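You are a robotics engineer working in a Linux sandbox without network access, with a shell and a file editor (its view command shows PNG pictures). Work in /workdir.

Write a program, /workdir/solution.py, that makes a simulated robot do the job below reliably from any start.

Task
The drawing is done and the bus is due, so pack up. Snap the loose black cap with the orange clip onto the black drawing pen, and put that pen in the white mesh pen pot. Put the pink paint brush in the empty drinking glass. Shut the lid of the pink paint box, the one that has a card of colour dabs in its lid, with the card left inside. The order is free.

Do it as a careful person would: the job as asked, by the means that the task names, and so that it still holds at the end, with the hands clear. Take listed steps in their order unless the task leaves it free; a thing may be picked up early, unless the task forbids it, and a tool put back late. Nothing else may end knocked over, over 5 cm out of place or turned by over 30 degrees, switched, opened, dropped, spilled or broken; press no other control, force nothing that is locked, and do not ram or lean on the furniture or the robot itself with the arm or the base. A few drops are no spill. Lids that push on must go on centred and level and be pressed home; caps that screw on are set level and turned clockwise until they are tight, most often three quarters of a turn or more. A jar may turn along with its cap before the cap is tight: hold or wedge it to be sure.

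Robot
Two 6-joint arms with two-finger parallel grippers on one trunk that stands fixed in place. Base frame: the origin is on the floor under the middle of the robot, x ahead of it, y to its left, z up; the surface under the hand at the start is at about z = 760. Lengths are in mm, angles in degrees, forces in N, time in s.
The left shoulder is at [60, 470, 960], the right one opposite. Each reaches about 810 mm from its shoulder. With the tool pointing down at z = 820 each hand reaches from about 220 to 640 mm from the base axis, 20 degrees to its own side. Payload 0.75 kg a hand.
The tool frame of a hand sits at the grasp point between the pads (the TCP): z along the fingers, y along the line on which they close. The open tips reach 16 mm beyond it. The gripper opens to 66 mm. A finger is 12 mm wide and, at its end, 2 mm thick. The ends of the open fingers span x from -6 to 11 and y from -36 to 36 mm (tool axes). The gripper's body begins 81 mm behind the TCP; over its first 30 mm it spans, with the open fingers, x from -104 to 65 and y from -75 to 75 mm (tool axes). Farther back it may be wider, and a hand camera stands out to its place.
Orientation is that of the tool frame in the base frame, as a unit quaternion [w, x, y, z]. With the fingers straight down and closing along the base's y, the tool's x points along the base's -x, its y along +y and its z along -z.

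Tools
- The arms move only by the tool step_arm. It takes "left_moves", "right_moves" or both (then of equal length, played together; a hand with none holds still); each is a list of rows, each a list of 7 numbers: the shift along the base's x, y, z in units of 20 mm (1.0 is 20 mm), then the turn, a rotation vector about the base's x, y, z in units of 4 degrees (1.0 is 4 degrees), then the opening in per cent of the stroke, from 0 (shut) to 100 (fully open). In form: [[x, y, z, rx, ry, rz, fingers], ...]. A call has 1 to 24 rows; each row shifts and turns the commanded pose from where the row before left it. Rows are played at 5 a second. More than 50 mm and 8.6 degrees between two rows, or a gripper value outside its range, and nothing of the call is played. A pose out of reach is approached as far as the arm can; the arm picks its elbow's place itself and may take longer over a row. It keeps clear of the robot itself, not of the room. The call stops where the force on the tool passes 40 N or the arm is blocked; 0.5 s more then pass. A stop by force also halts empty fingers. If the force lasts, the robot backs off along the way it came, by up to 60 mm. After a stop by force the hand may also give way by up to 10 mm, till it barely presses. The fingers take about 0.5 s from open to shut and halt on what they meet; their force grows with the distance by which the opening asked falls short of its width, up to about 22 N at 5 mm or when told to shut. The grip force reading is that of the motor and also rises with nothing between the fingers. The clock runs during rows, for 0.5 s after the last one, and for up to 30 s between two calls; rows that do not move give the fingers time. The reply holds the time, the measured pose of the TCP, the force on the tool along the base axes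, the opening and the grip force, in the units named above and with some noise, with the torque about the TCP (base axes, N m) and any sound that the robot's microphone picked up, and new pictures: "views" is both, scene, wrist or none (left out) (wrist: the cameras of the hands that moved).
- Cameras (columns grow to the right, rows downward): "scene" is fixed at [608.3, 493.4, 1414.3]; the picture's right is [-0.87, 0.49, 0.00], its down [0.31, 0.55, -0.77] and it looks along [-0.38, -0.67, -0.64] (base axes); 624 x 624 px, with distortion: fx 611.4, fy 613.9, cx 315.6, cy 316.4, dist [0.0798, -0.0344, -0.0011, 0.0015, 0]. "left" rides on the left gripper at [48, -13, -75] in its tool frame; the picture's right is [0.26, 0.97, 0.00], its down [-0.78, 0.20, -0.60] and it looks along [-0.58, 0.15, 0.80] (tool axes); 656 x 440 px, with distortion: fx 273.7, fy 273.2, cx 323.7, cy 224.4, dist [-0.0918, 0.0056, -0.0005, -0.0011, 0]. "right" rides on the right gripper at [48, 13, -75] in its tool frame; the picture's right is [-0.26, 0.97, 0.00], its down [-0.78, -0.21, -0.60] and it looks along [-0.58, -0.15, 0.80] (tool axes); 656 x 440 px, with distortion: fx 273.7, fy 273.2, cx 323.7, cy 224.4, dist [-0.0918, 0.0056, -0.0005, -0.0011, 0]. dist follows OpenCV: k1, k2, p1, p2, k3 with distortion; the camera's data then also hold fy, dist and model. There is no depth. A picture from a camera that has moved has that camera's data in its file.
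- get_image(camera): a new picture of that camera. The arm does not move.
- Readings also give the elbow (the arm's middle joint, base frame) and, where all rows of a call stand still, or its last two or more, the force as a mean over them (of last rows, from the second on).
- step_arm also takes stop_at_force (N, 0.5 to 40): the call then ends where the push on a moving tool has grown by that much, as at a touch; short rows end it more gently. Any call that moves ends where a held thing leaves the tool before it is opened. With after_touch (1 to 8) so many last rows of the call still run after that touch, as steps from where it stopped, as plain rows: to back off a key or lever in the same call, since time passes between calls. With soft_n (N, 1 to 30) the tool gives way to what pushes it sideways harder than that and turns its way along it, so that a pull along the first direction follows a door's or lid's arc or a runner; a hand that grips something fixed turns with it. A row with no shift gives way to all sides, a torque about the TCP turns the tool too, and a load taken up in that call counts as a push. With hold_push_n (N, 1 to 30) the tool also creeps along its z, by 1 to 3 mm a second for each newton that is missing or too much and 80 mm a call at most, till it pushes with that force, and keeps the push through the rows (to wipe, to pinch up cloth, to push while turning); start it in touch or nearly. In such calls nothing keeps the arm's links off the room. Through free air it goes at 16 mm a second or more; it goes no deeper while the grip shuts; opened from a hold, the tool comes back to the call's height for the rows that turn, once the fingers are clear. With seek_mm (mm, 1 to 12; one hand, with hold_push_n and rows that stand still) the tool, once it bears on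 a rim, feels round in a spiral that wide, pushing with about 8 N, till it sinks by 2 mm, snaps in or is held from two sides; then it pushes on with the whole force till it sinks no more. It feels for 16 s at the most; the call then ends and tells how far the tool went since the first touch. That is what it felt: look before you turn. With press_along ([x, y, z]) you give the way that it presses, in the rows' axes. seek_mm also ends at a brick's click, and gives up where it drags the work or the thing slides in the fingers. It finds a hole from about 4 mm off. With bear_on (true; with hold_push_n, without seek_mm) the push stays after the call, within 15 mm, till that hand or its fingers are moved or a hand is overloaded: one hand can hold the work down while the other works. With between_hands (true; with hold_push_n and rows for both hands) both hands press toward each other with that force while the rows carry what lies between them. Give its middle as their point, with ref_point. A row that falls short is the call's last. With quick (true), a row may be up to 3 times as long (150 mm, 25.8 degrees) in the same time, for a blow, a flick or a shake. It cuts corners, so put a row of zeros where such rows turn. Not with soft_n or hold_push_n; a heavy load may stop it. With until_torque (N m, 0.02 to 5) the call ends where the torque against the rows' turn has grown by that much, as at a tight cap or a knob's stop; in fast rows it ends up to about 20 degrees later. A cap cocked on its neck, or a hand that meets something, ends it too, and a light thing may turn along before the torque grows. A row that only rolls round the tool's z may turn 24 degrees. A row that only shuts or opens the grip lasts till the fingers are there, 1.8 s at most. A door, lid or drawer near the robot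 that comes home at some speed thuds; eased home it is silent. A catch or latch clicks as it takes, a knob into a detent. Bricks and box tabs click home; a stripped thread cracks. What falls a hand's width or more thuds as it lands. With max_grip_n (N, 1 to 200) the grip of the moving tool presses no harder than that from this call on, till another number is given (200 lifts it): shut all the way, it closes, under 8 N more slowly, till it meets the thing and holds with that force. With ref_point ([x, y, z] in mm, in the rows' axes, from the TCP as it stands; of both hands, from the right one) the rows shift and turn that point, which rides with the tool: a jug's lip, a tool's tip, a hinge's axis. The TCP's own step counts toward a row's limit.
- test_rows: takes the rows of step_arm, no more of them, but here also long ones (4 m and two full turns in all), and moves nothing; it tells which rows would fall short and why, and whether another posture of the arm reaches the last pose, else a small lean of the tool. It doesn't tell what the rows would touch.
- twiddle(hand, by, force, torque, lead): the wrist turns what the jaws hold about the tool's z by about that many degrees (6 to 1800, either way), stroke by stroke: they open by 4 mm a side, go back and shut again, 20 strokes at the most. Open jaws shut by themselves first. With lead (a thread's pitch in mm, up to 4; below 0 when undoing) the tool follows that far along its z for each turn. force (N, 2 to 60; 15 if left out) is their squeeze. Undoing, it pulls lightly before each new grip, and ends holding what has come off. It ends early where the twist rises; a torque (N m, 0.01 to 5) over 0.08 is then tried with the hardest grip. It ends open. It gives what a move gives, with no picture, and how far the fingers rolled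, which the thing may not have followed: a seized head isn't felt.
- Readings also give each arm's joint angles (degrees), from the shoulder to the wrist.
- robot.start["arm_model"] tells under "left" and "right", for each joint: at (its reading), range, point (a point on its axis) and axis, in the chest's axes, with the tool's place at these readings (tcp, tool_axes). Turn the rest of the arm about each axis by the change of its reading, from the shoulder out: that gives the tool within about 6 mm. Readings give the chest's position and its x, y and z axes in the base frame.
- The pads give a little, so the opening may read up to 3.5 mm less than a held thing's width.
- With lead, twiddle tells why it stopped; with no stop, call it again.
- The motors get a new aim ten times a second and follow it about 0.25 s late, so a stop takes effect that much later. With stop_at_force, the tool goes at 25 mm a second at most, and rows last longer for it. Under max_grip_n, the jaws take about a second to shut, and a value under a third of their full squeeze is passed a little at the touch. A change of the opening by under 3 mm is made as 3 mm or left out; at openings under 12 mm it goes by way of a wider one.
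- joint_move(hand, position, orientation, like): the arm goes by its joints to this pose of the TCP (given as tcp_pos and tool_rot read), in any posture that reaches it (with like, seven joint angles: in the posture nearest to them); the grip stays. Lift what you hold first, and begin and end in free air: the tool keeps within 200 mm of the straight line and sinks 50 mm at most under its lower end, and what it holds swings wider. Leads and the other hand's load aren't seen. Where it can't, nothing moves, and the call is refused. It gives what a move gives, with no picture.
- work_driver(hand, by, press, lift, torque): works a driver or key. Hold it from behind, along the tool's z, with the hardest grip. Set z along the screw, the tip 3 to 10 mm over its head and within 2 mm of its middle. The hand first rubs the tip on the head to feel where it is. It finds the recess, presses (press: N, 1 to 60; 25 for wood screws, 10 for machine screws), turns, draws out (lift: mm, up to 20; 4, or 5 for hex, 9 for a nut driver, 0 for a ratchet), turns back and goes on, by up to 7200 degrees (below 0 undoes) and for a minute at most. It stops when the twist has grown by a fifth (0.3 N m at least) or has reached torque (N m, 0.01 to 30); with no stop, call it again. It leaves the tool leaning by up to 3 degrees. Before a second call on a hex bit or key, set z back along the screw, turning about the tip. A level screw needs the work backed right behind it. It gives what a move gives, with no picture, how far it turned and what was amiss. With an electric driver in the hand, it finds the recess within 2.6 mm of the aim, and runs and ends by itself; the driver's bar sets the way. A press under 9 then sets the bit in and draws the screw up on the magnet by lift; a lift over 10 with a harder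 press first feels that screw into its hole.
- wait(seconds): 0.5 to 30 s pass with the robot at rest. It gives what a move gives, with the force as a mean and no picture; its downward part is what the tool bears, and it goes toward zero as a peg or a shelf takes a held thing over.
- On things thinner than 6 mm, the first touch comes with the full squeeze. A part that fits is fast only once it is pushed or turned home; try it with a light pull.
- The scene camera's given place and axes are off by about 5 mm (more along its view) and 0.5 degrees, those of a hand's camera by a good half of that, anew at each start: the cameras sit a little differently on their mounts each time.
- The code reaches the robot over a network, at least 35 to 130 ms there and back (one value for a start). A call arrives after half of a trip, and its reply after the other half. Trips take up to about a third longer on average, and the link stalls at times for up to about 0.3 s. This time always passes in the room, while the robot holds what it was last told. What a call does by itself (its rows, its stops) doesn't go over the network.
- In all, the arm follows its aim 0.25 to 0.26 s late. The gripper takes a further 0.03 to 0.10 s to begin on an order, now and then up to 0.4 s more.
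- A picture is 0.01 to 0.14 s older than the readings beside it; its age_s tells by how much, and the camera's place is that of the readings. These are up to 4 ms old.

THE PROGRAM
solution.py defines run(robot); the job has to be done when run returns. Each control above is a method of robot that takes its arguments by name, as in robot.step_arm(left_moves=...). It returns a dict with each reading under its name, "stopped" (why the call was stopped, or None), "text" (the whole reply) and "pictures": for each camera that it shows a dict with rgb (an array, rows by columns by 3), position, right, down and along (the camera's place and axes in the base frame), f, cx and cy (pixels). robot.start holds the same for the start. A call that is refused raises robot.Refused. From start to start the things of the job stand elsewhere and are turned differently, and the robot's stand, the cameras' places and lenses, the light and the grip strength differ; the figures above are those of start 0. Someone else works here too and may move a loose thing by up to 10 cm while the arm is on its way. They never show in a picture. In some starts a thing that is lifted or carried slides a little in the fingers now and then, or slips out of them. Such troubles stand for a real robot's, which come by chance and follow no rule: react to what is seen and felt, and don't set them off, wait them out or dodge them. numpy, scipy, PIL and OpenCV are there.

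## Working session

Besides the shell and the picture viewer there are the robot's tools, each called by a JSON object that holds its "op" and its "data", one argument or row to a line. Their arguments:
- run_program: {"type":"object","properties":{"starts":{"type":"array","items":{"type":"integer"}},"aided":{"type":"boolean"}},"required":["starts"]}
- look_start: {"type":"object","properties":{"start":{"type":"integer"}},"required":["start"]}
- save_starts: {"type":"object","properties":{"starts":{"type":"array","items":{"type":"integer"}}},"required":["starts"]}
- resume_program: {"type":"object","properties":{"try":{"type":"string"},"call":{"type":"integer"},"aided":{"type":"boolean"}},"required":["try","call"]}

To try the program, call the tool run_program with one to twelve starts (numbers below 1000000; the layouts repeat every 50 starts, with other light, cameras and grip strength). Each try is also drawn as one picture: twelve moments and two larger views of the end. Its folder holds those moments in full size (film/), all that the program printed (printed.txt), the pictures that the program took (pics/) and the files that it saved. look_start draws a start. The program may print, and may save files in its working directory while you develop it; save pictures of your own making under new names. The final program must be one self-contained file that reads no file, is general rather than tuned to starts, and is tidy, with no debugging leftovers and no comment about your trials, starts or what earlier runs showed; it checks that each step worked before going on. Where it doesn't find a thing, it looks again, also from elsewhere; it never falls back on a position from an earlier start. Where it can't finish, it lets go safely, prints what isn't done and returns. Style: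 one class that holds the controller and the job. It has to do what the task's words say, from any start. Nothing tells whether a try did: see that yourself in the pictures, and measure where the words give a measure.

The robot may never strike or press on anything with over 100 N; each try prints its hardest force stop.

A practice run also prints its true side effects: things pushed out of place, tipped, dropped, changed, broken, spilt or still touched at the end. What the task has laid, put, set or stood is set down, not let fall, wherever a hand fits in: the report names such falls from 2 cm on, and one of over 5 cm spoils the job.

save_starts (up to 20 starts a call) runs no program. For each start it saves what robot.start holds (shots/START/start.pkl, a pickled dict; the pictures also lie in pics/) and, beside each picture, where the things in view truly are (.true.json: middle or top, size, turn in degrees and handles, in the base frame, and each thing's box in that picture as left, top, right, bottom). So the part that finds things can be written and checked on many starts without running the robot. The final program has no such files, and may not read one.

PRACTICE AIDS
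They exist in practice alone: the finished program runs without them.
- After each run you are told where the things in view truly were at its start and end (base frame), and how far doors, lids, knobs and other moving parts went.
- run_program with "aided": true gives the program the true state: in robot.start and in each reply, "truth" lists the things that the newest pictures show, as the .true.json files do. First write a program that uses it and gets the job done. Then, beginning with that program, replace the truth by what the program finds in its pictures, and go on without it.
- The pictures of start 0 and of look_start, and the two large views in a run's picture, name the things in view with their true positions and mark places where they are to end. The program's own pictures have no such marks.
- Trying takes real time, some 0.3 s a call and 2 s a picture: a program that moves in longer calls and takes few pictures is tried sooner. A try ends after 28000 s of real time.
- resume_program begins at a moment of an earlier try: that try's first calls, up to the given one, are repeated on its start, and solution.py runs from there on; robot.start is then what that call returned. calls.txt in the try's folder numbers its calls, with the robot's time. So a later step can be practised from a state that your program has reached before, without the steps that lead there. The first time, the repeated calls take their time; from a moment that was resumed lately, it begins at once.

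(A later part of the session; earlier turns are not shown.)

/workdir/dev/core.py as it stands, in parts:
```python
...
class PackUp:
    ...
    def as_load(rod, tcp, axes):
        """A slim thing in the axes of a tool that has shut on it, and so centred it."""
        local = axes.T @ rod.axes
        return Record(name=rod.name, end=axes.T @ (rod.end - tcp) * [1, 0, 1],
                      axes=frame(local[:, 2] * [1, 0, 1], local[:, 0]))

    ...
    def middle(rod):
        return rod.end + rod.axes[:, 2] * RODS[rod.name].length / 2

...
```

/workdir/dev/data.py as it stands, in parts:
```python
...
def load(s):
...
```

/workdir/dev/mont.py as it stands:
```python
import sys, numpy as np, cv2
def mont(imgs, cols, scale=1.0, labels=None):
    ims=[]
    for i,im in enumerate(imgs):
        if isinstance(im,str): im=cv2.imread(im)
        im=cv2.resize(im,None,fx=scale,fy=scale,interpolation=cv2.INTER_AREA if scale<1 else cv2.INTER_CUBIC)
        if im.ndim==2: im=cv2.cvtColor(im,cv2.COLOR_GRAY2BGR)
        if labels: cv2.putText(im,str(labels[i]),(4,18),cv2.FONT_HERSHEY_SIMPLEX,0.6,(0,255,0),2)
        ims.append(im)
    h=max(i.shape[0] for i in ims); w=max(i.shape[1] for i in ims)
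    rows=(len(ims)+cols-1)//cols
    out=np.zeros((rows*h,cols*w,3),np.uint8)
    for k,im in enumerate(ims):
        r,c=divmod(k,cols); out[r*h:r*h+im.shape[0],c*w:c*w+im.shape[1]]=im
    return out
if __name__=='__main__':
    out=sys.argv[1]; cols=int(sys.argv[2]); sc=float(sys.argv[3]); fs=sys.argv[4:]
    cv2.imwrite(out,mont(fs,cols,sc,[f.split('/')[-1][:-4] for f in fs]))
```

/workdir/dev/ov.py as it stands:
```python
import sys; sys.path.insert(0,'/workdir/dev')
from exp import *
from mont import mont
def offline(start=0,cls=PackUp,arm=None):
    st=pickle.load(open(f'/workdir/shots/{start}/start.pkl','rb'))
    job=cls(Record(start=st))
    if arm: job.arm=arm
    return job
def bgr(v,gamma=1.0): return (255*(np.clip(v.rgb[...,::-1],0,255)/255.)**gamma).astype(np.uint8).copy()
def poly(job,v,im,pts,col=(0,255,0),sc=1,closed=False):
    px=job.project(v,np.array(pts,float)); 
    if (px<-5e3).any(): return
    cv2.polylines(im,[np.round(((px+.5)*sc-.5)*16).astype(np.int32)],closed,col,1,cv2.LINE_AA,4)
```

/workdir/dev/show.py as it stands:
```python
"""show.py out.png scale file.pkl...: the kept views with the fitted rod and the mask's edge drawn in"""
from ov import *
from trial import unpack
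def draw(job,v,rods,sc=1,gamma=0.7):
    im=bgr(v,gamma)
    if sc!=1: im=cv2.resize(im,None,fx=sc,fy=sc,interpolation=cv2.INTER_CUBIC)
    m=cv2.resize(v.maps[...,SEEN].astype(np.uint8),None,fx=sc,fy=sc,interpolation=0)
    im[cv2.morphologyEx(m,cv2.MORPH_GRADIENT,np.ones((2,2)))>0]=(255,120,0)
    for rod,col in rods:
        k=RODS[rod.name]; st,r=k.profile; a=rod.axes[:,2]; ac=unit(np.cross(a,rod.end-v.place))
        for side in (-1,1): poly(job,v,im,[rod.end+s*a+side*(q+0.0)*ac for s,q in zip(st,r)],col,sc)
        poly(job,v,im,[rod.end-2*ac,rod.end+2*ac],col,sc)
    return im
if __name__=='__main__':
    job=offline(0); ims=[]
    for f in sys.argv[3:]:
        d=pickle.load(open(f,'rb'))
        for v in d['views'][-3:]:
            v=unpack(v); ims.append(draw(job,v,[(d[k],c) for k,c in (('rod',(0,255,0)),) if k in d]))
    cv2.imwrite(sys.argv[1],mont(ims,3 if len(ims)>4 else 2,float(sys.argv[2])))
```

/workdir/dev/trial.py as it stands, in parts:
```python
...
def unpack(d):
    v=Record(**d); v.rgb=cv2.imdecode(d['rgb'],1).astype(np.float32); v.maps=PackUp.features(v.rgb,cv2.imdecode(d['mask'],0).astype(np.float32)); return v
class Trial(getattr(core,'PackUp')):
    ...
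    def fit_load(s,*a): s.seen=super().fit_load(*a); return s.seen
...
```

{"op": "run_program", "data": {
  "starts": [22,1,7,13,17,27],
  "aided": true
}}

```text
start 22: the program ran to its end; ended at 1106 s after 519 calls; force stops 0; side effects: none; picture: runs/032_start22/film.png
truly, at the start (base frame, mm): black drawing pen middle [480.0, -53.0, 765.0], turned 0.0 degrees; pen pot middle [543.0, -98.0, 809.0], turned -83.0 degrees; round paint brush middle [446.0, -174.0, 763.0], turned 1.0 degrees; drinking glass middle [424.0, -266.0, 813.0], turned 120.0 degrees; new paint box lid middle [489.0, 130.0, 836.0], turned to 112.7 degrees (shut 0.0, open 185.0); new olive paint pan middle [375.0, 124.0, 775.0], turned -90.0 degrees; new umber paint pan middle [375.0, 142.0, 775.0], turned -90.0 degrees; new sepia paint pan middle [375.0, 105.0, 775.0], turned -90.0 degrees; new sap green paint pan middle [375.0, 161.0, 775.0], turned -90.0 degrees; new slate paint pan middle [375.0, 87.0, 775.0], turned -90.0 degrees; colour swatch card middle [487.0, 130.0, 834.0], turned -90.0 degrees; new sienna paint pan middle [375.0, 180.0, 775.0], turned -90.0 degrees; new black paint pan middle [375.0, 68.0, 775.0], turned -90.0 degrees; new turquoise paint pan middle [396.0, 124.0, 775.0], turned -90.0 degrees; new indigo paint pan middle [396.0, 142.0, 775.0], turned -90.0 degrees; new mint green paint pan middle [396.0, 105.0, 775.0], turned -90.0 degrees
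truly, at the end (base frame, mm): black drawing pen middle [537.0, -90.0, 822.0], turned 112.0 degrees; pen pot middle [543.0, -98.0, 809.0], turned -83.0 degrees; round paint brush middle [404.0, -259.0, 852.0], turned 162.0 degrees; drinking glass middle [424.0, -266.0, 813.0], turned 120.0 degrees; new paint box lid middle [398.0, 131.0, 788.0], turned to -0.0 degrees (shut 0.0, open 185.0); desk lamp plug middle [390.0, -360.0, 772.0], turned -90.0 degrees; glass water jug middle [459.0, 497.0, 873.0], turned -90.0 degrees; desk lamp cord middle [340.0, -481.0, 767.0]; new paint box middle [398.0, 131.0, 771.0], turned -90.0 degrees; black pen cap middle [520.0, -71.0, 870.0], turned -50.0 degrees
truly, parts that move: new paint box lid turns from 0 (shut) to 185 (open) degrees: 112.7 at the start, -0 to 112.7 on the way, -0 at the end; pocket journal cover turns from 0 (shut) to 180 (open) degrees: 180 at the start, 180 to 180 on the way, 180 at the end; used paint box lid turns from 0 (shut) to 185 (open) degrees: 183.2 at the start, 183.2 to 183.2 on the way, 183.2 at the end; top sketchbook page turns from 0 (shut) to 178 (open) degrees: -0 at the start, -0 to -0 on the way, -0 at the end; desk lamp switch slides from 0 (shut) to 2 (open) mm: -0 at the start, -0 to -0 on the way, -0 at the end
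Trouble: the cap did not snap on
Trouble: the cap did not snap on
Trouble: the hands cannot meet to pass the brush on

start 1: the program ran to its end; ended at 695 s after 323 calls; force stops 0; side effects: none; picture: runs/032_start1/film.png
truly, at the start (base frame, mm): black drawing pen middle [530.0, -103.0, 765.0], turned 0.0 degrees; pen pot middle [610.0, -130.0, 809.0], turned -90.0 degrees; round paint brush middle [449.0, -195.0, 763.0], turned 128.0 degrees; drinking glass middle [553.0, -400.0, 813.0], turned -123.0 degrees; new paint box lid middle [539.0, 80.0, 836.0], turned to 112.7 degrees (shut 0.0, open 185.0); new olive paint pan middle [425.0, 74.0, 775.0], turned -90.0 degrees; new sepia paint pan middle [425.0, 55.0, 775.0], turned -90.0 degrees; new umber paint pan middle [425.0, 92.0, 775.0], turned -90.0 degrees; new slate paint pan middle [425.0, 37.0, 775.0], turned -90.0 degrees; new sap green paint pan middle [425.0, 111.0, 775.0], turned -90.0 degrees; new black paint pan middle [425.0, 18.0, 775.0], turned -90.0 degrees; new sienna paint pan middle [425.0, 130.0, 775.0], turned -90.0 degrees; new turquoise paint pan middle [446.0, 74.0, 775.0], turned -90.0 degrees; new mint green paint pan middle [446.0, 55.0, 775.0], turned -90.0 degrees; new indigo paint pan middle [446.0, 92.0, 775.0], turned -90.0 degrees; new cobalt paint pan middle [446.0, 37.0, 775.0], turned -90.0 degrees
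truly, at the end (base frame, mm): black drawing pen middle [590.0, -130.0, 833.0], turned -137.0 degrees; pen pot middle [610.0, -130.0, 809.0], turned -90.0 degrees; round paint brush middle [562.0, -331.0, 852.0], turned 0.0 degrees; drinking glass middle [541.0, -329.0, 813.0], turned -121.0 degrees; new paint box lid middle [441.0, 80.0, 788.0], turned to -0.0 degrees (shut 0.0, open 185.0); rosemary sprig middle [488.0, 444.0, 884.0], turned -91.0 degrees; rosemary sprig middle [491.0, 415.0, 879.0], turned -85.0 degrees; glass water jug middle [509.0, 447.0, 873.0], turned -90.0 degrees; desk lamp plug middle [440.0, -410.0, 772.0], turned -90.0 degrees; desk lamp cord middle [390.0, -532.0, 767.0]
truly, parts that move: new paint box lid turns from 0 (shut) to 185 (open) degrees: 112.7 at the start, -0 to 113 on the way, -0 at the end; desk lamp switch slides from 0 (shut) to 2 (open) mm: -0 at the start, -0 to -0 on the way, -0 at the end; pocket journal cover turns from 0 (shut) to 180 (open) degrees: 180 at the start, 180 to 180 on the way, 180 at the end; top sketchbook page turns from 0 (shut) to 178 (open) degrees: -0 at the start, -0 to -0 on the way, -0 at the end; used paint box lid turns from 0 (shut) to 185 (open) degrees: 183.2 at the start, 183.2 to 183.2 on the way, 183.2 at the end

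start 7: the program ran to its end; ended at 713 s after 329 calls; force stops 0; side effects: none; picture: runs/032_start7/film.png
truly, at the start (base frame, mm): black drawing pen middle [480.0, -53.0, 765.0], turned 0.0 degrees; pen pot middle [545.0, -66.0, 809.0], turned 91.0 degrees; round paint brush middle [403.0, -171.0, 763.0], turned -12.0 degrees; drinking glass middle [506.0, -291.0, 813.0], turned 111.0 degrees; new paint box lid middle [489.0, 130.0, 836.0], turned to 112.7 degrees (shut 0.0, open 185.0); new slate paint pan middle [375.0, 87.0, 775.0], turned -90.0 degrees; new black paint pan middle [375.0, 68.0, 775.0], turned -90.0 degrees; new sepia paint pan middle [375.0, 105.0, 775.0], turned -90.0 degrees; black pen cap middle [390.0, 29.0, 778.0], turned -90.0 degrees; new olive paint pan middle [375.0, 124.0, 775.0], turned -90.0 degrees; new umber paint pan middle [375.0, 142.0, 775.0], turned -90.0 degrees; new cobalt paint pan middle [396.0, 87.0, 775.0], turned -90.0 degrees; new deep green paint pan middle [396.0, 68.0, 775.0], turned -90.0 degrees; colour swatch card middle [487.0, 130.0, 834.0], turned -90.0 degrees; new mint green paint pan middle [396.0, 105.0, 775.0], turned -90.0 degrees; new turquoise paint pan middle [396.0, 124.0, 775.0], turned -90.0 degrees
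truly, at the end (base frame, mm): black drawing pen middle [559.0, -73.0, 831.0], turned 141.0 degrees; pen pot middle [545.0, -66.0, 809.0], turned 91.0 degrees; round paint brush middle [524.0, -302.0, 852.0], turned -30.0 degrees; drinking glass middle [506.0, -291.0, 813.0], turned 111.0 degrees; new paint box lid middle [397.0, 132.0, 788.0], turned to -0.0 degrees (shut 0.0, open 185.0); desk lamp plug middle [390.0, -360.0, 772.0], turned -90.0 degrees; glass water jug middle [459.0, 497.0, 873.0], turned -90.0 degrees; desk lamp cord middle [340.0, -481.0, 767.0]; new paint box middle [398.0, 132.0, 771.0], turned -90.0 degrees
truly, parts that move: new paint box lid turns from 0 (shut) to 185 (open) degrees: 112.7 at the start, -0 to 112.7 on the way, -0 at the end; desk lamp switch slides from 0 (shut) to 2 (open) mm: -0 at the start, -0 to -0 on the way, -0 at the end; pocket journal cover turns from 0 (shut) to 180 (open) degrees: 180 at the start, 180 to 180 on the way, 180 at the end; top sketchbook page turns from 0 (shut) to 178 (open) degrees: -0 at the start, -0 to -0 on the way, -0 at the end; used paint box lid turns from 0 (shut) to 185 (open) degrees: 183.2 at the start, 183.2 to 183.2 on the way, 183.2 at the end

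start 13: the program ran to its end; ended at 700 s after 329 calls; force stops 0; side effects: none; picture: runs/032_start13/film.png
truly, at the start (base frame, mm): black drawing pen middle [530.0, -53.0, 765.0], turned 0.0 degrees; pen pot middle [592.0, -152.0, 809.0], turned -87.0 degrees; round paint brush middle [430.0, -96.0, 763.0], turned 48.0 degrees; drinking glass middle [567.0, -279.0, 813.0], turned 142.0 degrees; new paint box lid middle [539.0, 130.0, 836.0], turned to 112.7 degrees (shut 0.0, open 185.0); new umber paint pan middle [425.0, 142.0, 775.0], turned -90.0 degrees; new sap green paint pan middle [425.0, 161.0, 775.0], turned -90.0 degrees; new olive paint pan middle [425.0, 124.0, 775.0], turned -90.0 degrees; new sienna paint pan middle [425.0, 180.0, 775.0], turned -90.0 degrees; new sepia paint pan middle [425.0, 105.0, 775.0], turned -90.0 degrees; new slate paint pan middle [425.0, 87.0, 775.0], turned -90.0 degrees; new indigo paint pan middle [446.0, 142.0, 775.0], turned -90.0 degrees; new sky blue paint pan middle [446.0, 161.0, 775.0], turned -90.0 degrees; new turquoise paint pan middle [446.0, 124.0, 775.0], turned -90.0 degrees; new black paint pan middle [425.0, 68.0, 775.0], turned -90.0 degrees; new teal paint pan middle [446.0, 180.0, 775.0], turned -90.0 degrees
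truly, at the end (base frame, mm): black drawing pen middle [610.0, -152.0, 832.0], turned -135.0 degrees; pen pot middle [592.0, -152.0, 809.0], turned -87.0 degrees; round paint brush middle [636.0, -229.0, 852.0], turned 56.0 degrees; drinking glass middle [625.0, -248.0, 813.0], turned 136.0 degrees; new paint box lid middle [447.0, 132.0, 788.0], turned to -0.0 degrees (shut 0.0, open 185.0); desk lamp plug middle [440.0, -360.0, 772.0], turned -90.0 degrees; glass water jug middle [509.0, 497.0, 873.0], turned -90.0 degrees; desk lamp cord middle [390.0, -482.0, 767.0]; new paint box middle [447.0, 132.0, 771.0], turned -90.0 degrees
truly, parts that move: new paint box lid turns from 0 (shut) to 185 (open) degrees: 112.7 at the start, -0 to 112.7 on the way, -0 at the end; desk lamp switch slides from 0 (shut) to 2 (open) mm: -0 at the start, -0 to -0 on the way, -0 at the end; pocket journal cover turns from 0 (shut) to 180 (open) degrees: 180 at the start, 180 to 180 on the way, 180 at the end; top sketchbook page turns from 0 (shut) to 178 (open) degrees: -0 at the start, -0 to -0 on the way, -0 at the end; used paint box lid turns from 0 (shut) to 185 (open) degrees: 183.2 at the start, 183.2 to 183.2 on the way, 183.2 at the end

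start 17: the program ran to its end; ended at 671 s after 311 calls; force stops 0; side effects: none; picture: runs/032_start17/film.png
truly, at the start (base frame, mm): black drawing pen middle [480.0, 47.0, 765.0], turned 0.0 degrees; pen pot middle [544.0, -5.0, 809.0], turned 88.0 degrees; round paint brush middle [356.0, -129.0, 763.0], turned -157.0 degrees; drinking glass middle [472.0, -262.0, 813.0], turned -20.0 degrees; new paint box lid middle [489.0, 230.0, 836.0], turned to 112.7 degrees (shut 0.0, open 185.0); desk lamp plug middle [390.0, -260.0, 772.0], turned -90.0 degrees; colour swatch card middle [487.0, 230.0, 834.0], turned -90.0 degrees; new slate paint pan middle [375.0, 187.0, 775.0], turned -90.0 degrees; new black paint pan middle [375.0, 168.0, 775.0], turned -90.0 degrees; new sepia paint pan middle [375.0, 205.0, 775.0], turned -90.0 degrees; black pen cap middle [390.0, 129.0, 778.0], turned -90.0 degrees; new olive paint pan middle [375.0, 224.0, 775.0], turned -90.0 degrees; new cobalt paint pan middle [396.0, 187.0, 775.0], turned -90.0 degrees; new deep green paint pan middle [396.0, 168.0, 775.0], turned -90.0 degrees; new mint green paint pan middle [396.0, 205.0, 775.0], turned -90.0 degrees; new umber paint pan middle [375.0, 242.0, 775.0], turned -90.0 degrees
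truly, at the end (base frame, mm): black drawing pen middle [533.0, 4.0, 824.0], turned 78.0 degrees; pen pot middle [544.0, -5.0, 809.0], turned 88.0 degrees; round paint brush middle [487.0, -247.0, 852.0], turned 37.0 degrees; drinking glass middle [472.0, -262.0, 813.0], turned -20.0 degrees; new paint box lid middle [397.0, 232.0, 788.0], turned to -0.0 degrees (shut 0.0, open 185.0); desk lamp cord middle [340.0, -382.0, 767.0]; desk lamp plug middle [390.0, -260.0, 772.0], turned -90.0 degrees; new paint box middle [398.0, 231.0, 771.0], turned -90.0 degrees; glass water jug middle [459.0, 597.0, 873.0], turned -90.0 degrees; desk lamp middle [479.0, -590.0, 988.0], turned 110.0 degrees; desk lamp switch middle [395.0, -571.0, 782.0], slid to -0.0 (shut 0.0, open 2.0)
truly, parts that move: new paint box lid turns from 0 (shut) to 185 (open) degrees: 112.7 at the start, -0 to 112.7 on the way, -0 at the end; desk lamp switch slides from 0 (shut) to 2 (open) mm: -0 at the start, -0 to -0 on the way, -0 at the end; pocket journal cover turns from 0 (shut) to 180 (open) degrees: 180 at the start, 180 to 180 on the way, 180 at the end; top sketchbook page turns from 0 (shut) to 178 (open) degrees: -0 at the start, -0 to -0 on the way, -0 at the end; used paint box lid turns from 0 (shut) to 185 (open) degrees: 183.2 at the start, 183.2 to 183.2 on the way, 183.2 at the end

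start 27: the program ran to its end; ended at 689 s after 326 calls; force stops 0; side effects: none; picture: runs/032_start27/film.png
truly, at the start (base frame, mm): black drawing pen middle [480.0, -53.0, 765.0], turned 0.0 degrees; pen pot middle [560.0, -80.0, 809.0], turned -90.0 degrees; round paint brush middle [363.0, -82.0, 763.0], turned 168.0 degrees; drinking glass middle [496.0, -241.0, 813.0], turned 150.0 degrees; new paint box lid middle [489.0, 130.0, 836.0], turned to 112.7 degrees (shut 0.0, open 185.0); colour swatch card middle [487.0, 130.0, 834.0], turned -90.0 degrees; new umber paint pan middle [375.0, 142.0, 775.0], turned -90.0 degrees; new sap green paint pan middle [375.0, 161.0, 775.0], turned -90.0 degrees; new olive paint pan middle [375.0, 124.0, 775.0], turned -90.0 degrees; new sienna paint pan middle [375.0, 180.0, 775.0], turned -90.0 degrees; new sepia paint pan middle [375.0, 105.0, 775.0], turned -90.0 degrees; new indigo paint pan middle [396.0, 142.0, 775.0], turned -90.0 degrees; new sky blue paint pan middle [396.0, 161.0, 775.0], turned -90.0 degrees; new turquoise paint pan middle [396.0, 124.0, 775.0], turned -90.0 degrees; new slate paint pan middle [375.0, 87.0, 775.0], turned -90.0 degrees; new teal paint pan middle [396.0, 180.0, 775.0], turned -90.0 degrees
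truly, at the end (base frame, mm): black drawing pen middle [578.0, -80.0, 832.0], turned -126.0 degrees; pen pot middle [560.0, -80.0, 809.0], turned -90.0 degrees; round paint brush middle [517.0, -241.0, 852.0], turned 3.0 degrees; drinking glass middle [496.0, -241.0, 813.0], turned 150.0 degrees; new paint box lid middle [399.0, 131.0, 788.0], turned to -0.0 degrees (shut 0.0, open 185.0); rosemary sprig middle [438.0, 494.0, 884.0], turned -91.0 degrees; rosemary sprig middle [441.0, 465.0, 879.0], turned -85.0 degrees; desk lamp plug middle [390.0, -360.0, 772.0], turned -90.0 degrees; glass water jug middle [459.0, 497.0, 873.0], turned -90.0 degrees; desk lamp cord middle [340.0, -482.0, 767.0]; new paint box middle [399.0, 131.0, 771.0], turned -90.0 degrees
truly, parts that move: new paint box lid turns from 0 (shut) to 185 (open) degrees: 112.7 at the start, -0 to 112.7 on the way, -0 at the end; desk lamp switch slides from 0 (shut) to 2 (open) mm: -0 at the start, -0 to -0 on the way, -0 at the end; pocket journal cover turns from 0 (shut) to 180 (open) degrees: 180 at the start, 180 to 180 on the way, 180 at the end; top sketchbook page turns from 0 (shut) to 178 (open) degrees: -0 at the start, -0 to -0 on the way, -0 at the end; used paint box lid turns from 0 (shut) to 185 (open) degrees: 183.2 at the start, 183.2 to 183.2 on the way, 183.2 at the end
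```

```bash
cd /workdir; cat > dev/lg.sh <<'E'
#!/bin/bash
# lg.sh run: the notable lines of each start
for d in /workdir/runs/$1_start*; do echo "== $d"; grep -E 'TROUBLE|FAILED|MOVED|SLID|push |True|refused|stopped|stands in|inspect|picked|set down' $d/out.txt | grep -v 'since the first touch' | sed -e 's/ down is.*//' -e 's/| was along/| was/' -e 's/| now along/| now/' | cut -c1-${2:-190}; done
E
chmod +x dev/lg.sh; dev/lg.sh 032
```

```text
== /workdir/runs/032_start1
77 t162     ~ MOVED glass [-13.  71.   0.] to [541.0, -329.0, 813.0] 0
113 t235     ~ MOVED box [-8. -0.  0.] to [443.0, 79.0, 790.0] None
156 t319   picked along 52.3 off 7.6 slant 76.7 width 8.4
167 t336   picked along 23.7 off -0.4 slant 160.9 width 10.7
176 t380     ~ SLID cap left [ 1.2  3.2 -2.2]
178 t381   inspect pen 8.1 3 | was 52.3 off 7.6 slant 76.7 err [-0.5 -1.   1.3] tilt 11/11 | now 52.9 off 10.8 slant 76.7 err [0.9 2.  1.4] tilt 11/11
183 t391     ~ SLID cap left [ 0.4 -3.3  1.2]
186 t401     push 12 4 [-0.9 -0.2 29.4]
208 t475     ~ SLID pen left [-2.9  3.1  1.4]
210 t476     ~ SLID cap left [-2.2  3.   0.2]
217 t491   inspect capped pen 18.9 3 | was 13.3 off -0.4 slant -19.1 err [ 0.9 -1.6  1.8] tilt 68/69 | now 15.7 off 1.4 slant -19.6 err [1.9 0.9 1.5] tilt 69/69
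225 t503     ~ SLID pen right [-25.5   0.2  16.5]
238 t532   inspect capped pen 5.3 2 | was 118.6 off -0.9 slant -126.7 err [-0.5 -0.4 -3.4] tilt 16/163 | now 119.7 off 0.8 slant -128.0 err [ 2.4 -0.3 -3.6] tilt 18/163
251 t548   stands in True 0.54
294 t640   picked along 131.2 off 6.0 slant 107.4 width 5.5
304 t667   inspect brush 7.5 2 | was 131.2 off 6.0 slant 107.4 err [-0.  -0.   0.3] tilt 73/75 | now 131.3 off 7.2 slant 111.0 err [ 3.2 -1.2 -0.2] tilt 76/75
321 t686   stands in True 0.71
== /workdir/runs/032_start13
78 t144     ~ MOVED glass [58. 31.  0.] to [625.0, -248.0, 813.0] 0
151 t292   picked along 52.5 off 7.3 slant 75.1 width 8.4
162 t312   picked along 24.1 off 0.2 slant 162.7 width 11.0
174 t363   inspect pen 6.8 3 | was 52.5 off 7.3 slant 75.1 err [ 0.7 -0.9  0.3] tilt 6/7 | now 53.6 off 8.1 slant 77.3 err [ 0.8 -0.4  1. ] tilt 8/7
180 t388     push 12 4 [ 0.8  1.8 29.3]
210 t474   inspect capped pen 20.9 3 | was 12.9 off 0.2 slant -17.3 err [ 2.7 -1.3 -0.9] tilt 65/66 | now 18.4 off -2.5 slant -18.0 err [1.7 3.7 3.1] tilt 66/66
221 t496     ~ SLID pen right [-23.1  -0.2   9.6]
225 t511     ~ SLID cap right [ 0.1 -3.   3.2]
233 t528     ~ SLID cap right [ 3.   2.1 -1.1]
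235 t530   inspect capped pen 4.1 2 | was 116.5 off -0.1 slant -118.1 err [-4.6  0.2 -5.8] tilt 17/167 | now 114.6 off 1.1 slant -123.6 err [ 1.  -0.  -5.2] tilt 12/167
250 t547   stands in True 0.66
295 t639   picked along 118.9 off 5.5 slant 84.6 width 6.1
307 t667   inspect brush 11.0 2 | was 118.9 off 5.5 slant 84.6 err [ 0.4 -1.3 -3.2] tilt 73/75 | now 116.5 off 6.8 slant 87.2 err [ 2.4  0.9 -1.2] tilt 75/75
325 t687   stands in True 0.77
== /workdir/runs/032_start17
147 t296     ~ MOVED pen [ 3. -1.  0.] to [483.0, 46.0, 765.0] 90
149 t298   picked along 106.6 off 5.7 slant -116.0 width 8.4
160 t336   inspect pen 8.8 3 | was 106.6 off 5.7 slant -116.0 err [1.7 0.6 0.7] tilt 82/82 | now 105.6 off 5.4 slant -117.7 err [ 1.5  1.6 -0.3] tilt 84/82
186 t383   picked along 22.4 off -1.1 slant 163.6 width 10.6
199 t436   inspect pen 4.6 3 | was 55.8 off 0.6 slant 77.6 err [ 2.5  1.5 -2.1] tilt 0/1 | now 55.4 off -0.5 slant 76.9 err [ 1.7  0.8 -2.5] tilt 1/1
201 t443     ~ SLID cap left [ 0.1 -3.6  0.2]
209 t457     push 12 4 [ 0.8 -0.5 25.1]
212 t459     ~ SLID pen left [56.7 -2.9 30.2]
217 t475     ~ SLID pen left [-2.9  2.5 -1.2]
237 t532   inspect capped pen 19.3 2 | was 14.6 off -1.1 slant -16.4 err [ 3.   2.2 -0.2] tilt 17/17 | now 14.1 off -0.8 slant -15.6 err [ 3.9  1.4 -0.3] tilt 18/17
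251 t548   stands in True 0.51
283 t615   picked along 133.0 off 5.1 slant 96.5 width 5.3
294 t644   inspect brush 5.8 2 | was 133.0 off 5.1 slant 96.5 err [-2.8 -0.9  0.4] tilt 73/80 | now 132.0 off 12.6 slant 99.7 err [ 6.8 -1.9 -0.1] tilt 75/80
296 t651     ~ SLID brush right [-2.9 -1.3  1.6]
309 t662   stands in True 0.56
== /workdir/runs/032_start22
145 t264     ~ MOVED pen [3. 2. 0.] to [483.0, -51.0, 765.0] 90
147 t266   picked along 59.5 off 6.3 slant 83.1 width 8.3
155 t284     ~ MOVED cap [ 1. -2.  2.] to [391.0, 27.0, 780.0] 0
156 t285   picked along 24.6 off -3.4 slant 164.6 width 10.8
168 t334   inspect pen 5.9 3 | was 59.5 off 6.3 slant 83.1 err [-1.4 -1.8  1.9] tilt 5/5 | now 57.6 off 9.8 slant 81.6 err [1.5 0.3 0.2] tilt 5/5
174 t352     push 12 4 [0.5 1.5 1.4]
175 t358     push 12 6 [0.2 2.1 1.7]
176 t363     push 12 8 [ 1.8  6.5 29.1]
177 t366     push 13 None [ 3.5  9.7 62.9]
  [refused joint_move it found no way there; nothing moved ]
179 t372   set down left cap
187 t394 TROUBLE cap_pen : Trouble('the cap did not snap on')
207 t434     ~ SLID pen right [-3.3  0.8  0.9]
219 t449     ~ SLID pen right [-0.3 -2.3  4.5]
251 t515     ~ MOVED cap [ 2. -1.  2.] to [361.0, -44.0, 780.0] 0
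252 t516   picked along 24.1 off -2.4 slant 155.3 width 11.1
264 t564   inspect pen 4.5 3 | was 57.6 off 9.8 slant 81.6 err [-1.3 -1.6  2.3] tilt 0/9 | now 56.9 off 9.6 slant 77.7 err [-1.1 -1.5  2.2] tilt 4/9
270 t583     push 12 4 [-0.2  1.6 13.6]
271 t588     push 12 6 [-0.4  2.  13.5]
272 t593     push 12 8 [-0.6  2.9 13.2]
275 t597   set down left cap
282 t620     ~ SLID pen right [ 2.4  0.7 -2.5]
282 t620 TROUBLE cap_pen : Trouble('the cap did not snap on')
326 t701     ~ SLID pen right [-3.   0.5  3.3]
334 t717     ~ SLID pen right [ 2.9  0.4 -2.6]
361 t765   picked along 23.3 off 0.2 slant 155.6 width 11.0
372 t810   inspect pen 5.6 3 | was 56.9 off 9.6 slant 77.7 err [-0.8 -1.5  2.9] tilt 0/5 | now 52.8 off 10.2 slant 74.0 err [ 0.3 -0.8 -0.5] tilt 4/5
376 t823     push 12 4 [ 0.4 -0.3 27.6]
405 t886   inspect capped pen 7.4 2 | was 13.7 off 0.2 slant -24.4 err [ 1.1  0.2 -0.1] tilt 22/21 | now 13.6 off -0.5 slant -23.5 err [ 1.3  0.  -0.1] tilt 22/21
419 t902   stands in True 0.67
453 t972   picked along 55.0 off 6.8 slant -60.2 width 4.6
453 t972   set down right brush
458 t986 TROUBLE stow brush glass : Trouble('the hands cannot meet to pass the brush on')
492 t1055   picked along 136.2 off 7.6 slant -126.9 width 5.2
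499 t1079     ~ SLID brush right [ 3.7 -3.2  1.4]
503 t1081   inspect brush 10.0 2 | was 136.2 off 7.6 slant -126.9 err [ 3.6 -1.6  2.6] tilt 73/81 | now 132.1 off 11.1 slant -130.1 err [-1.6  2.3  6. ] tilt 75/81
516 t1097   stands in True 0.72
== /workdir/runs/032_start27
149 t298   picked along 53.4 off 7.4 slant 76.4 width 8.7
160 t318   picked along 23.9 off -0.6 slant 164.8 width 10.9
173 t370   inspect pen 10.6 3 | was 53.4 off 7.4 slant 76.4 err [-0.5 -1.1 -0.3] tilt 8/9 | now 52.4 off 8.3 slant 76.2 err [ 0.3 -0.8 -1.4] tilt 8/9
183 t394     push 12 4 [ 0.8 -0.4 24.8]
184 t397     push 13 None [ 0.5 -0.3 25.4]
185 t400     push 17 None [ 0.9  0.4 26.5]
  [refused joint_move it found no way there; nothing moved ]
  [refused joint_move it found no way there; nothing moved ]
  [refused joint_move it found no way there; nothing moved ]
  [refused joint_move it found no way there; nothing moved ]
192 t415     ~ SLID pen left [-3.3  1.5  0.8]
214 t488   inspect capped pen 11.0 3 | was 13.1 off -0.6 slant -15.2 err [ 0.6 -0.9 -2. ] tilt 75/77 | now 13.0 off -1.6 slant -18.4 err [ 0.6 -2.   2.3] tilt 78/77
227 t516     ~ SLID pen right [42.3 -0.6 11. ]
241 t550   inspect capped pen 11.6 2 | was 110.8 off 0.4 slant 112.7 err [-2.9 -0.2  0.9] tilt 15/165 | now 110.8 off 3.6 slant 112.9 err [0.3 0.  0.1] tilt 15/165
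257 t570   stands in True 0.67
289 t629     ~ MOVED brush [2. 3. 3.] to [365.0, -79.0, 766.0] 1
290 t631   picked along 127.8 off 9.3 slant -107.9 width 5.9
300 t656   inspect brush 9.4 2 | was 127.8 off 9.3 slant -107.9 err [ 4.7  1.  -0. ] tilt 73/77 | now 129.4 off 6.6 slant -108.1 err [ 2.6 -0.9 -1. ] tilt 73/77
319 t677   stands in True 0.75
== /workdir/runs/032_start7
150 t299   picked along 107.2 off 6.4 slant 115.2 width 8.4
152 t320     ~ SLID pen left [ 1.3 -3.6  4.4]
161 t335   inspect pen 14.9 3 | was 107.2 off 6.4 slant 115.2 err [1.8 3.1 1.5] tilt 40/140 | now 107.7 off 4.4 slant 119.5 err [2.1 1.9 1.5] tilt 40/140
175 t370     ~ SLID pen right [-2.8  1.4  1.9]
179 t374     ~ MOVED cap [ 4. -2.  1.] to [394.0, 27.0, 779.0] 1
181 t376   picked along 23.8 off -1.3 slant 165.0 width 11.2
187 t415     ~ SLID pen right [ 2.8 -0.5 -2.4]
192 t423   inspect pen 9.1 3 | was 58.2 off -0.2 slant 69.1 err [ 0.8  0.6 -4. ] tilt 0/1 | now 62.4 off 0.6 slant 70.9 err [1.4 1.1 0.2] tilt 2/1
201 t444     push 12 4 [ 0.4 -0.1 28. ]
204 t446     ~ SLID pen left [-21.1  -1.5  28.3]
230 t525   inspect capped pen 13.2 3 | was 13.2 off -1.3 slant -15.0 err [ 0.7  0.6 -0.3] tilt 54/54 | now 13.8 off -1.1 slant -15.9 err [0.4 1.5 0.1] tilt 54/54
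234 t537     ~ SLID pen left [1.1 3.  1.7]
239 t542     ~ SLID pen right [-39.3  -1.9  20. ]
243 t556     ~ SLID pen right [-3.   2.2  1.4]
243 t556     ~ SLID cap right [-3.6  1.8  0.6]
249 t572     ~ SLID pen right [ 4.  -3.9 -1.2]
249 t572     ~ SLID cap right [ 4.  -2.7  1. ]
253 t574   inspect capped pen 8.9 2 | was 119.0 off 0.7 slant -112.9 err [-2.  -2.  -1.4] tilt 17/165 | now 118.7 off 7.6 slant -114.6 err [ 6.1 -2.  -3.1] tilt 15/165
267 t591   stands in True 0.74
303 t659   picked along 119.5 off 5.4 slant -102.6 width 6.0
314 t686   inspect brush 6.8 2 | was 119.5 off 5.4 slant -102.6 err [-2.7 -1.8  0. ] tilt 73/74 | now 119.0 off 16.7 slant -103.7 err [ 7.2 -7.7 -2.5] tilt 74/74
327 t702   stands in True 0.57
```

```bash
cd /workdir/dev; export OMP_NUM_THREADS=1; cat t6.py; cat > t14.py <<'E'
from ov import *
from trial import unpack
import glob
from multiprocessing import Pool
def one(f):
    job=offline(0); d=pickle.load(open(f,'rb')); views=[unpack(v) for v in d['views']]; l=d['load']; tcp,ax=d['pose']
    t=d['truth'].get(l.name)
    mid=lambda r:(r.end+r.axes[:,2]*73 if r.name=='capped pen' else job.middle(r))
    r=job.fit_load(l,tcp,ax,views); l2=job.as_load(r,tcp,ax); r2=Record(name=l.name,end=tcp+ax@l2.end,axes=ax@l2.axes)
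    return f[8:],l.name,r.score,(mid(d['before'])-t[0])@ax,(mid(r2)-t[0])@ax,(mid(r)-t[0])@ax
if __name__=='__main__':
    R=Pool(2).map(one,sorted(sum((glob.glob(g) for g in sys.argv[2:]),[])))
    if sys.argv[1]=='v':
        for r in R: print(r[0],'%.1f'%r[2],*[np.round(x,1) for x in r[3:]])
    for n in ('pen','capped pen','brush'):
        a=np.array([[np.linalg.norm(x) for x in r[3:]] for r in R if r[1]==n]); print(n,len(a),'median',np.median(a,0),'mean',a.mean(0),'max',a.max(0))
E
python3 t14.py v '../runs/03[12]*/v*inspect*.pkl'
```

```text
from ov import *
from trial import unpack
import glob
job=offline(0)
for f in sorted(glob.glob(sys.argv[1])):
    d=pickle.load(open(f,'rb')); views=[unpack(v) for v in d['views']]; tcp,ax=d['pose']; b=d['before']
    load=d.get('load') or job.as_load(b,tcp,ax)
    r=job.fit_load(load,tcp,ax,views); c,yaw,tilt=d['truth'][r.name]
    def e(r):
        m=r.end+r.axes[:,2]*73 if r.name=='capped pen' else job.middle(r)
        t=angle_between(r.axes[:,2],Z); t=min(t,180-t); t=90-t if r.name=='brush' else t
        return '%s tilt %+.0f'%(np.round(ax.T@(m-c),1),t-min(tilt,180-tilt))
    print(f.split('runs/')[1][:-4],len(views),'prior',e(Record(name=r.name,end=tcp+ax@load.end,axes=ax@load.axes)),'fit',e(r),'%.1f'%r.score)
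031_start0/v05_inspect_pen.pkl 11.9 [-0.4  0.2  0.3] [-1.2  0.2  0.9] [-1.2 -0.   0.9]
031_start0/v07_inspect_cappedpen.pkl 17.6 [ 0.6 -1.3 -0.7] [-0.9 -1.3 -0.8] [-0.9  0.1 -0.8]
031_start0/v08_inspect_cappedpen.pkl 5.5 [-2.1  0.9  0.7] [1.5 0.9 0.1] [1.5 1.  0.1]
031_start0/v13_inspect_brush.pkl 12.0 [-3.6 -0.5 -3.8] [-1.8 -0.5  1.4] [-1.8 -1.   1.4]
031_start22/v05_inspect_pen.pkl 6.9 [ 0.2  0.5 -0.9] [-0.4  0.5  0.1] [-0.4  0.3  0.1]
031_start22/v07_inspect_cappedpen.pkl 12.1 [ 0.4 -0.2 -0.2] [-1.6 -0.2 -0.7] [-1.6 -0.4 -0.7]
031_start22/v08_inspect_cappedpen.pkl 6.5 [-5.   2.3 -2.3] [-4.7  2.3  0.1] [-4.7  2.4  0.1]
031_start28/v04_inspect_pen.pkl 7.9 [-1.7  2.5 -0.9] [-0.3  2.5 -1.5] [-0.3  3.2 -1.5]
031_start28/v06_inspect_pen.pkl 6.1 [-0.5  0.8 -0.1] [1.2 0.8 2. ] [1.2 0.5 2. ]
031_start28/v08_inspect_cappedpen.pkl 14.3 [-2.4  0.6 -0.2] [-3.4  0.6 -0.1] [-3.4 -1.  -0.1]
031_start28/v09_inspect_cappedpen.pkl 5.3 [-0.1  0.3  4. ] [-1.7  0.3  3.3] [-1.7  0.5  3.3]
032_start1/v05_inspect_pen.pkl 8.0 [ 0.8  0.1 -1.5] [2.2 0.1 1.5] [2.2 1.2 1.5]
032_start1/v07_inspect_cappedpen.pkl 19.2 [ 1.8 -1.8 -0. ] [-0.7 -1.8 -1.7] [-0.7 -0.9 -1.7]
032_start1/v08_inspect_cappedpen.pkl 5.3 [-3.4  0.4  0.7] [-2.6  0.4  3.5] [-2.6  0.2  3.5]
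032_start1/v13_inspect_brush.pkl 7.4 [-0.3 -0.1 -0.2] [-2.4 -0.1  1.9] [-2.4 -0.3  1.9]
032_start13/v05_inspect_pen.pkl 6.8 [ 0.   1.  -0.6] [ 0.9  1.  -0.4] [ 0.9  1.  -0.4]
032_start13/v07_inspect_cappedpen.pkl 20.9 [-2.6 -1.1  1.4] [-1.1 -1.1 -4.9] [-1.1 -0.5 -4.9]
032_start13/v08_inspect_cappedpen.pkl 4.1 [-7.4 -0.   0.8] [-2.9 -0.   4.5] [-2.9 -0.1  4.5]
032_start13/v13_inspect_brush.pkl 10.9 [ 3.3 -1.2 -0.1] [-0.  -1.2  2.5] [-0.  -1.4  2.5]
032_start17/v04_inspect_pen.pkl 10.2 [-0.1  1.7 -0.9] [2.1 1.7 1.2] [2.1 1.7 1.2]
032_start17/v06_inspect_pen.pkl 4.6 [-1.4  0.5  3.2] [-2.1  0.5  2.3] [-2.1 -0.1  2.3]
032_start17/v08_inspect_cappedpen.pkl 19.3 [-0.5  3.7  0.5] [-1.4  3.7  1.3] [-1.4  4.   1.3]
032_start17/v13_inspect_brush.pkl 5.8 [ 0.8 -1.2 -2.6] [-2.1 -1.2  6.5] [-2.1 -2.4  6.5]
032_start22/v05_inspect_pen.pkl 5.9 [ 1.6  0.7 -2.5] [0.4 0.7 1.3] [0.4 0.7 1.3]
032_start22/v08_inspect_pen.pkl 4.5 [ 2.   0.6 -2.3] [ 1.9  0.6 -2.1] [ 1.9  0.5 -2.1]
032_start22/v11_inspect_pen.pkl 5.3 [ 2.5  0.8 -2.1] [-0.   0.8 -0.4] [-0.   0.7 -0.4]
032_start22/v13_inspect_cappedpen.pkl 7.4 [-0.4  1.   0.5] [-0.6  1.   0.5] [-0.6  0.8  0.5]
032_start22/v21_inspect_brush.pkl 10.0 [-1.3  1.8 -4.2] [ 5.9  1.8 -2.5] [ 5.9  1.8 -2.5]
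032_start27/v05_inspect_pen.pkl 10.4 [-0.7  0.7 -0.8] [0.  0.7 0.1] [0.  0.4 0.1]
032_start27/v07_inspect_cappedpen.pkl 11.3 [-1.2 -0.6  1.8] [ 0.7 -0.6 -1.3] [ 0.7 -0.4 -1.3]
032_start27/v08_inspect_cappedpen.pkl 11.6 [ 1.1 -0.  -2.8] [-0.2 -0.   0.2] [-0.2  0.1  0.2]
032_start27/v13_inspect_brush.pkl 9.4 [2.4 2.7 3.1] [0.1 2.7 1.2] [0.1 2.9 1.2]
032_start7/v04_inspect_pen.pkl 14.9 [-1.3  1.  -3.5] [-1.8  1.  -2.4] [-1.8  1.4 -2.4]
032_start7/v06_inspect_pen.pkl 9.1 [-3.4 -0.1  2.3] [ 0.9 -0.1  1.6] [0.9 0.  1.6]
032_start7/v08_inspect_cappedpen.pkl 13.2 [-0.4  0.8 -0.4] [ 0.2  0.8 -1.3] [ 0.2  0.  -1.3]
032_start7/v09_inspect_cappedpen.pkl 8.9 [-2.2  2.2 -0.8] [1.5 2.2 6.5] [1.5 1.9 6.5]
032_start7/v14_inspect_brush.pkl 5.8 [-0.6  2.9 -1.3] [-3.2  2.9 12. ] [-3.2  2.8 12. ]
pen 14 median [2.45 2.1  2.06] mean [2.34 2.04 2.07] max [4.12 3.18 3.55]
capped pen 16 median [2.78 3.02 2.8 ] mean [2.99 3.19 3.11] max [7.4  7.05 6.95]
brush 7 median [3.48 3.07 3.13] mean [3.54 5.36 5.46] max [ 5.27 12.73 12.71]
```

```bash
cd /workdir/dev; export OMP_NUM_THREADS=1; cat > t15.py <<'E'
from ov import *
from trial import unpack
from show import draw
job=offline(0); ims=[]
for f in sys.argv[2:]:
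    d=pickle.load(open(f,'rb')); tcp,ax=d['pose']; views=[unpack(v) for v in d['views']]; r=job.fit_load(d['load'],tcp,ax,views)
    for v in views: ims.append(draw(job,v,[(d['before'],(0,255,255)),(r,(0,255,0))]))
cv2.imwrite('../view/a.png',mont(ims,2,float(sys.argv[1])))
E
python3 t15.py 1.1 ../runs/032_start7/v14_inspect_brush.pkl ../runs/032_start17/v13_inspect_brush.pkl ../runs/032_start7/v09_inspect_cappedpen.pkl
```

```text
(no output)
```

View /workdir/view/a.png

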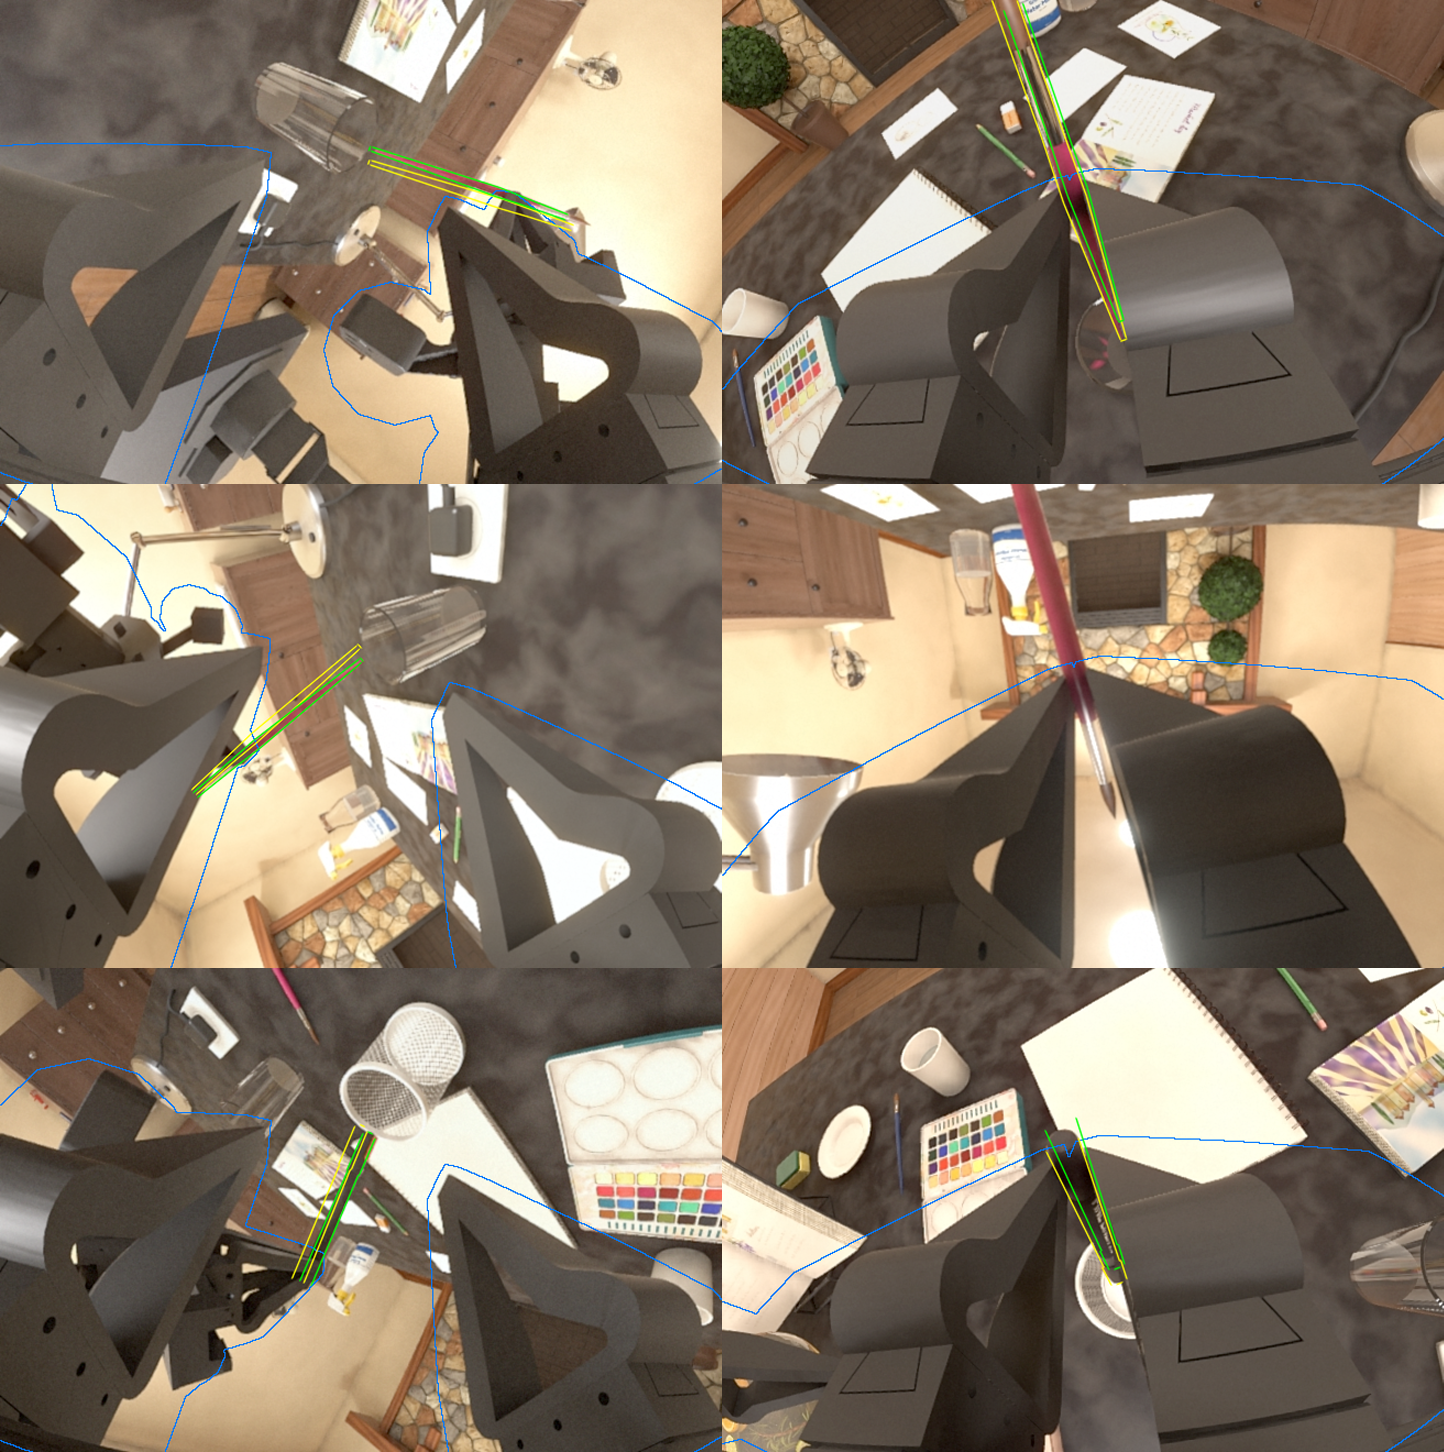

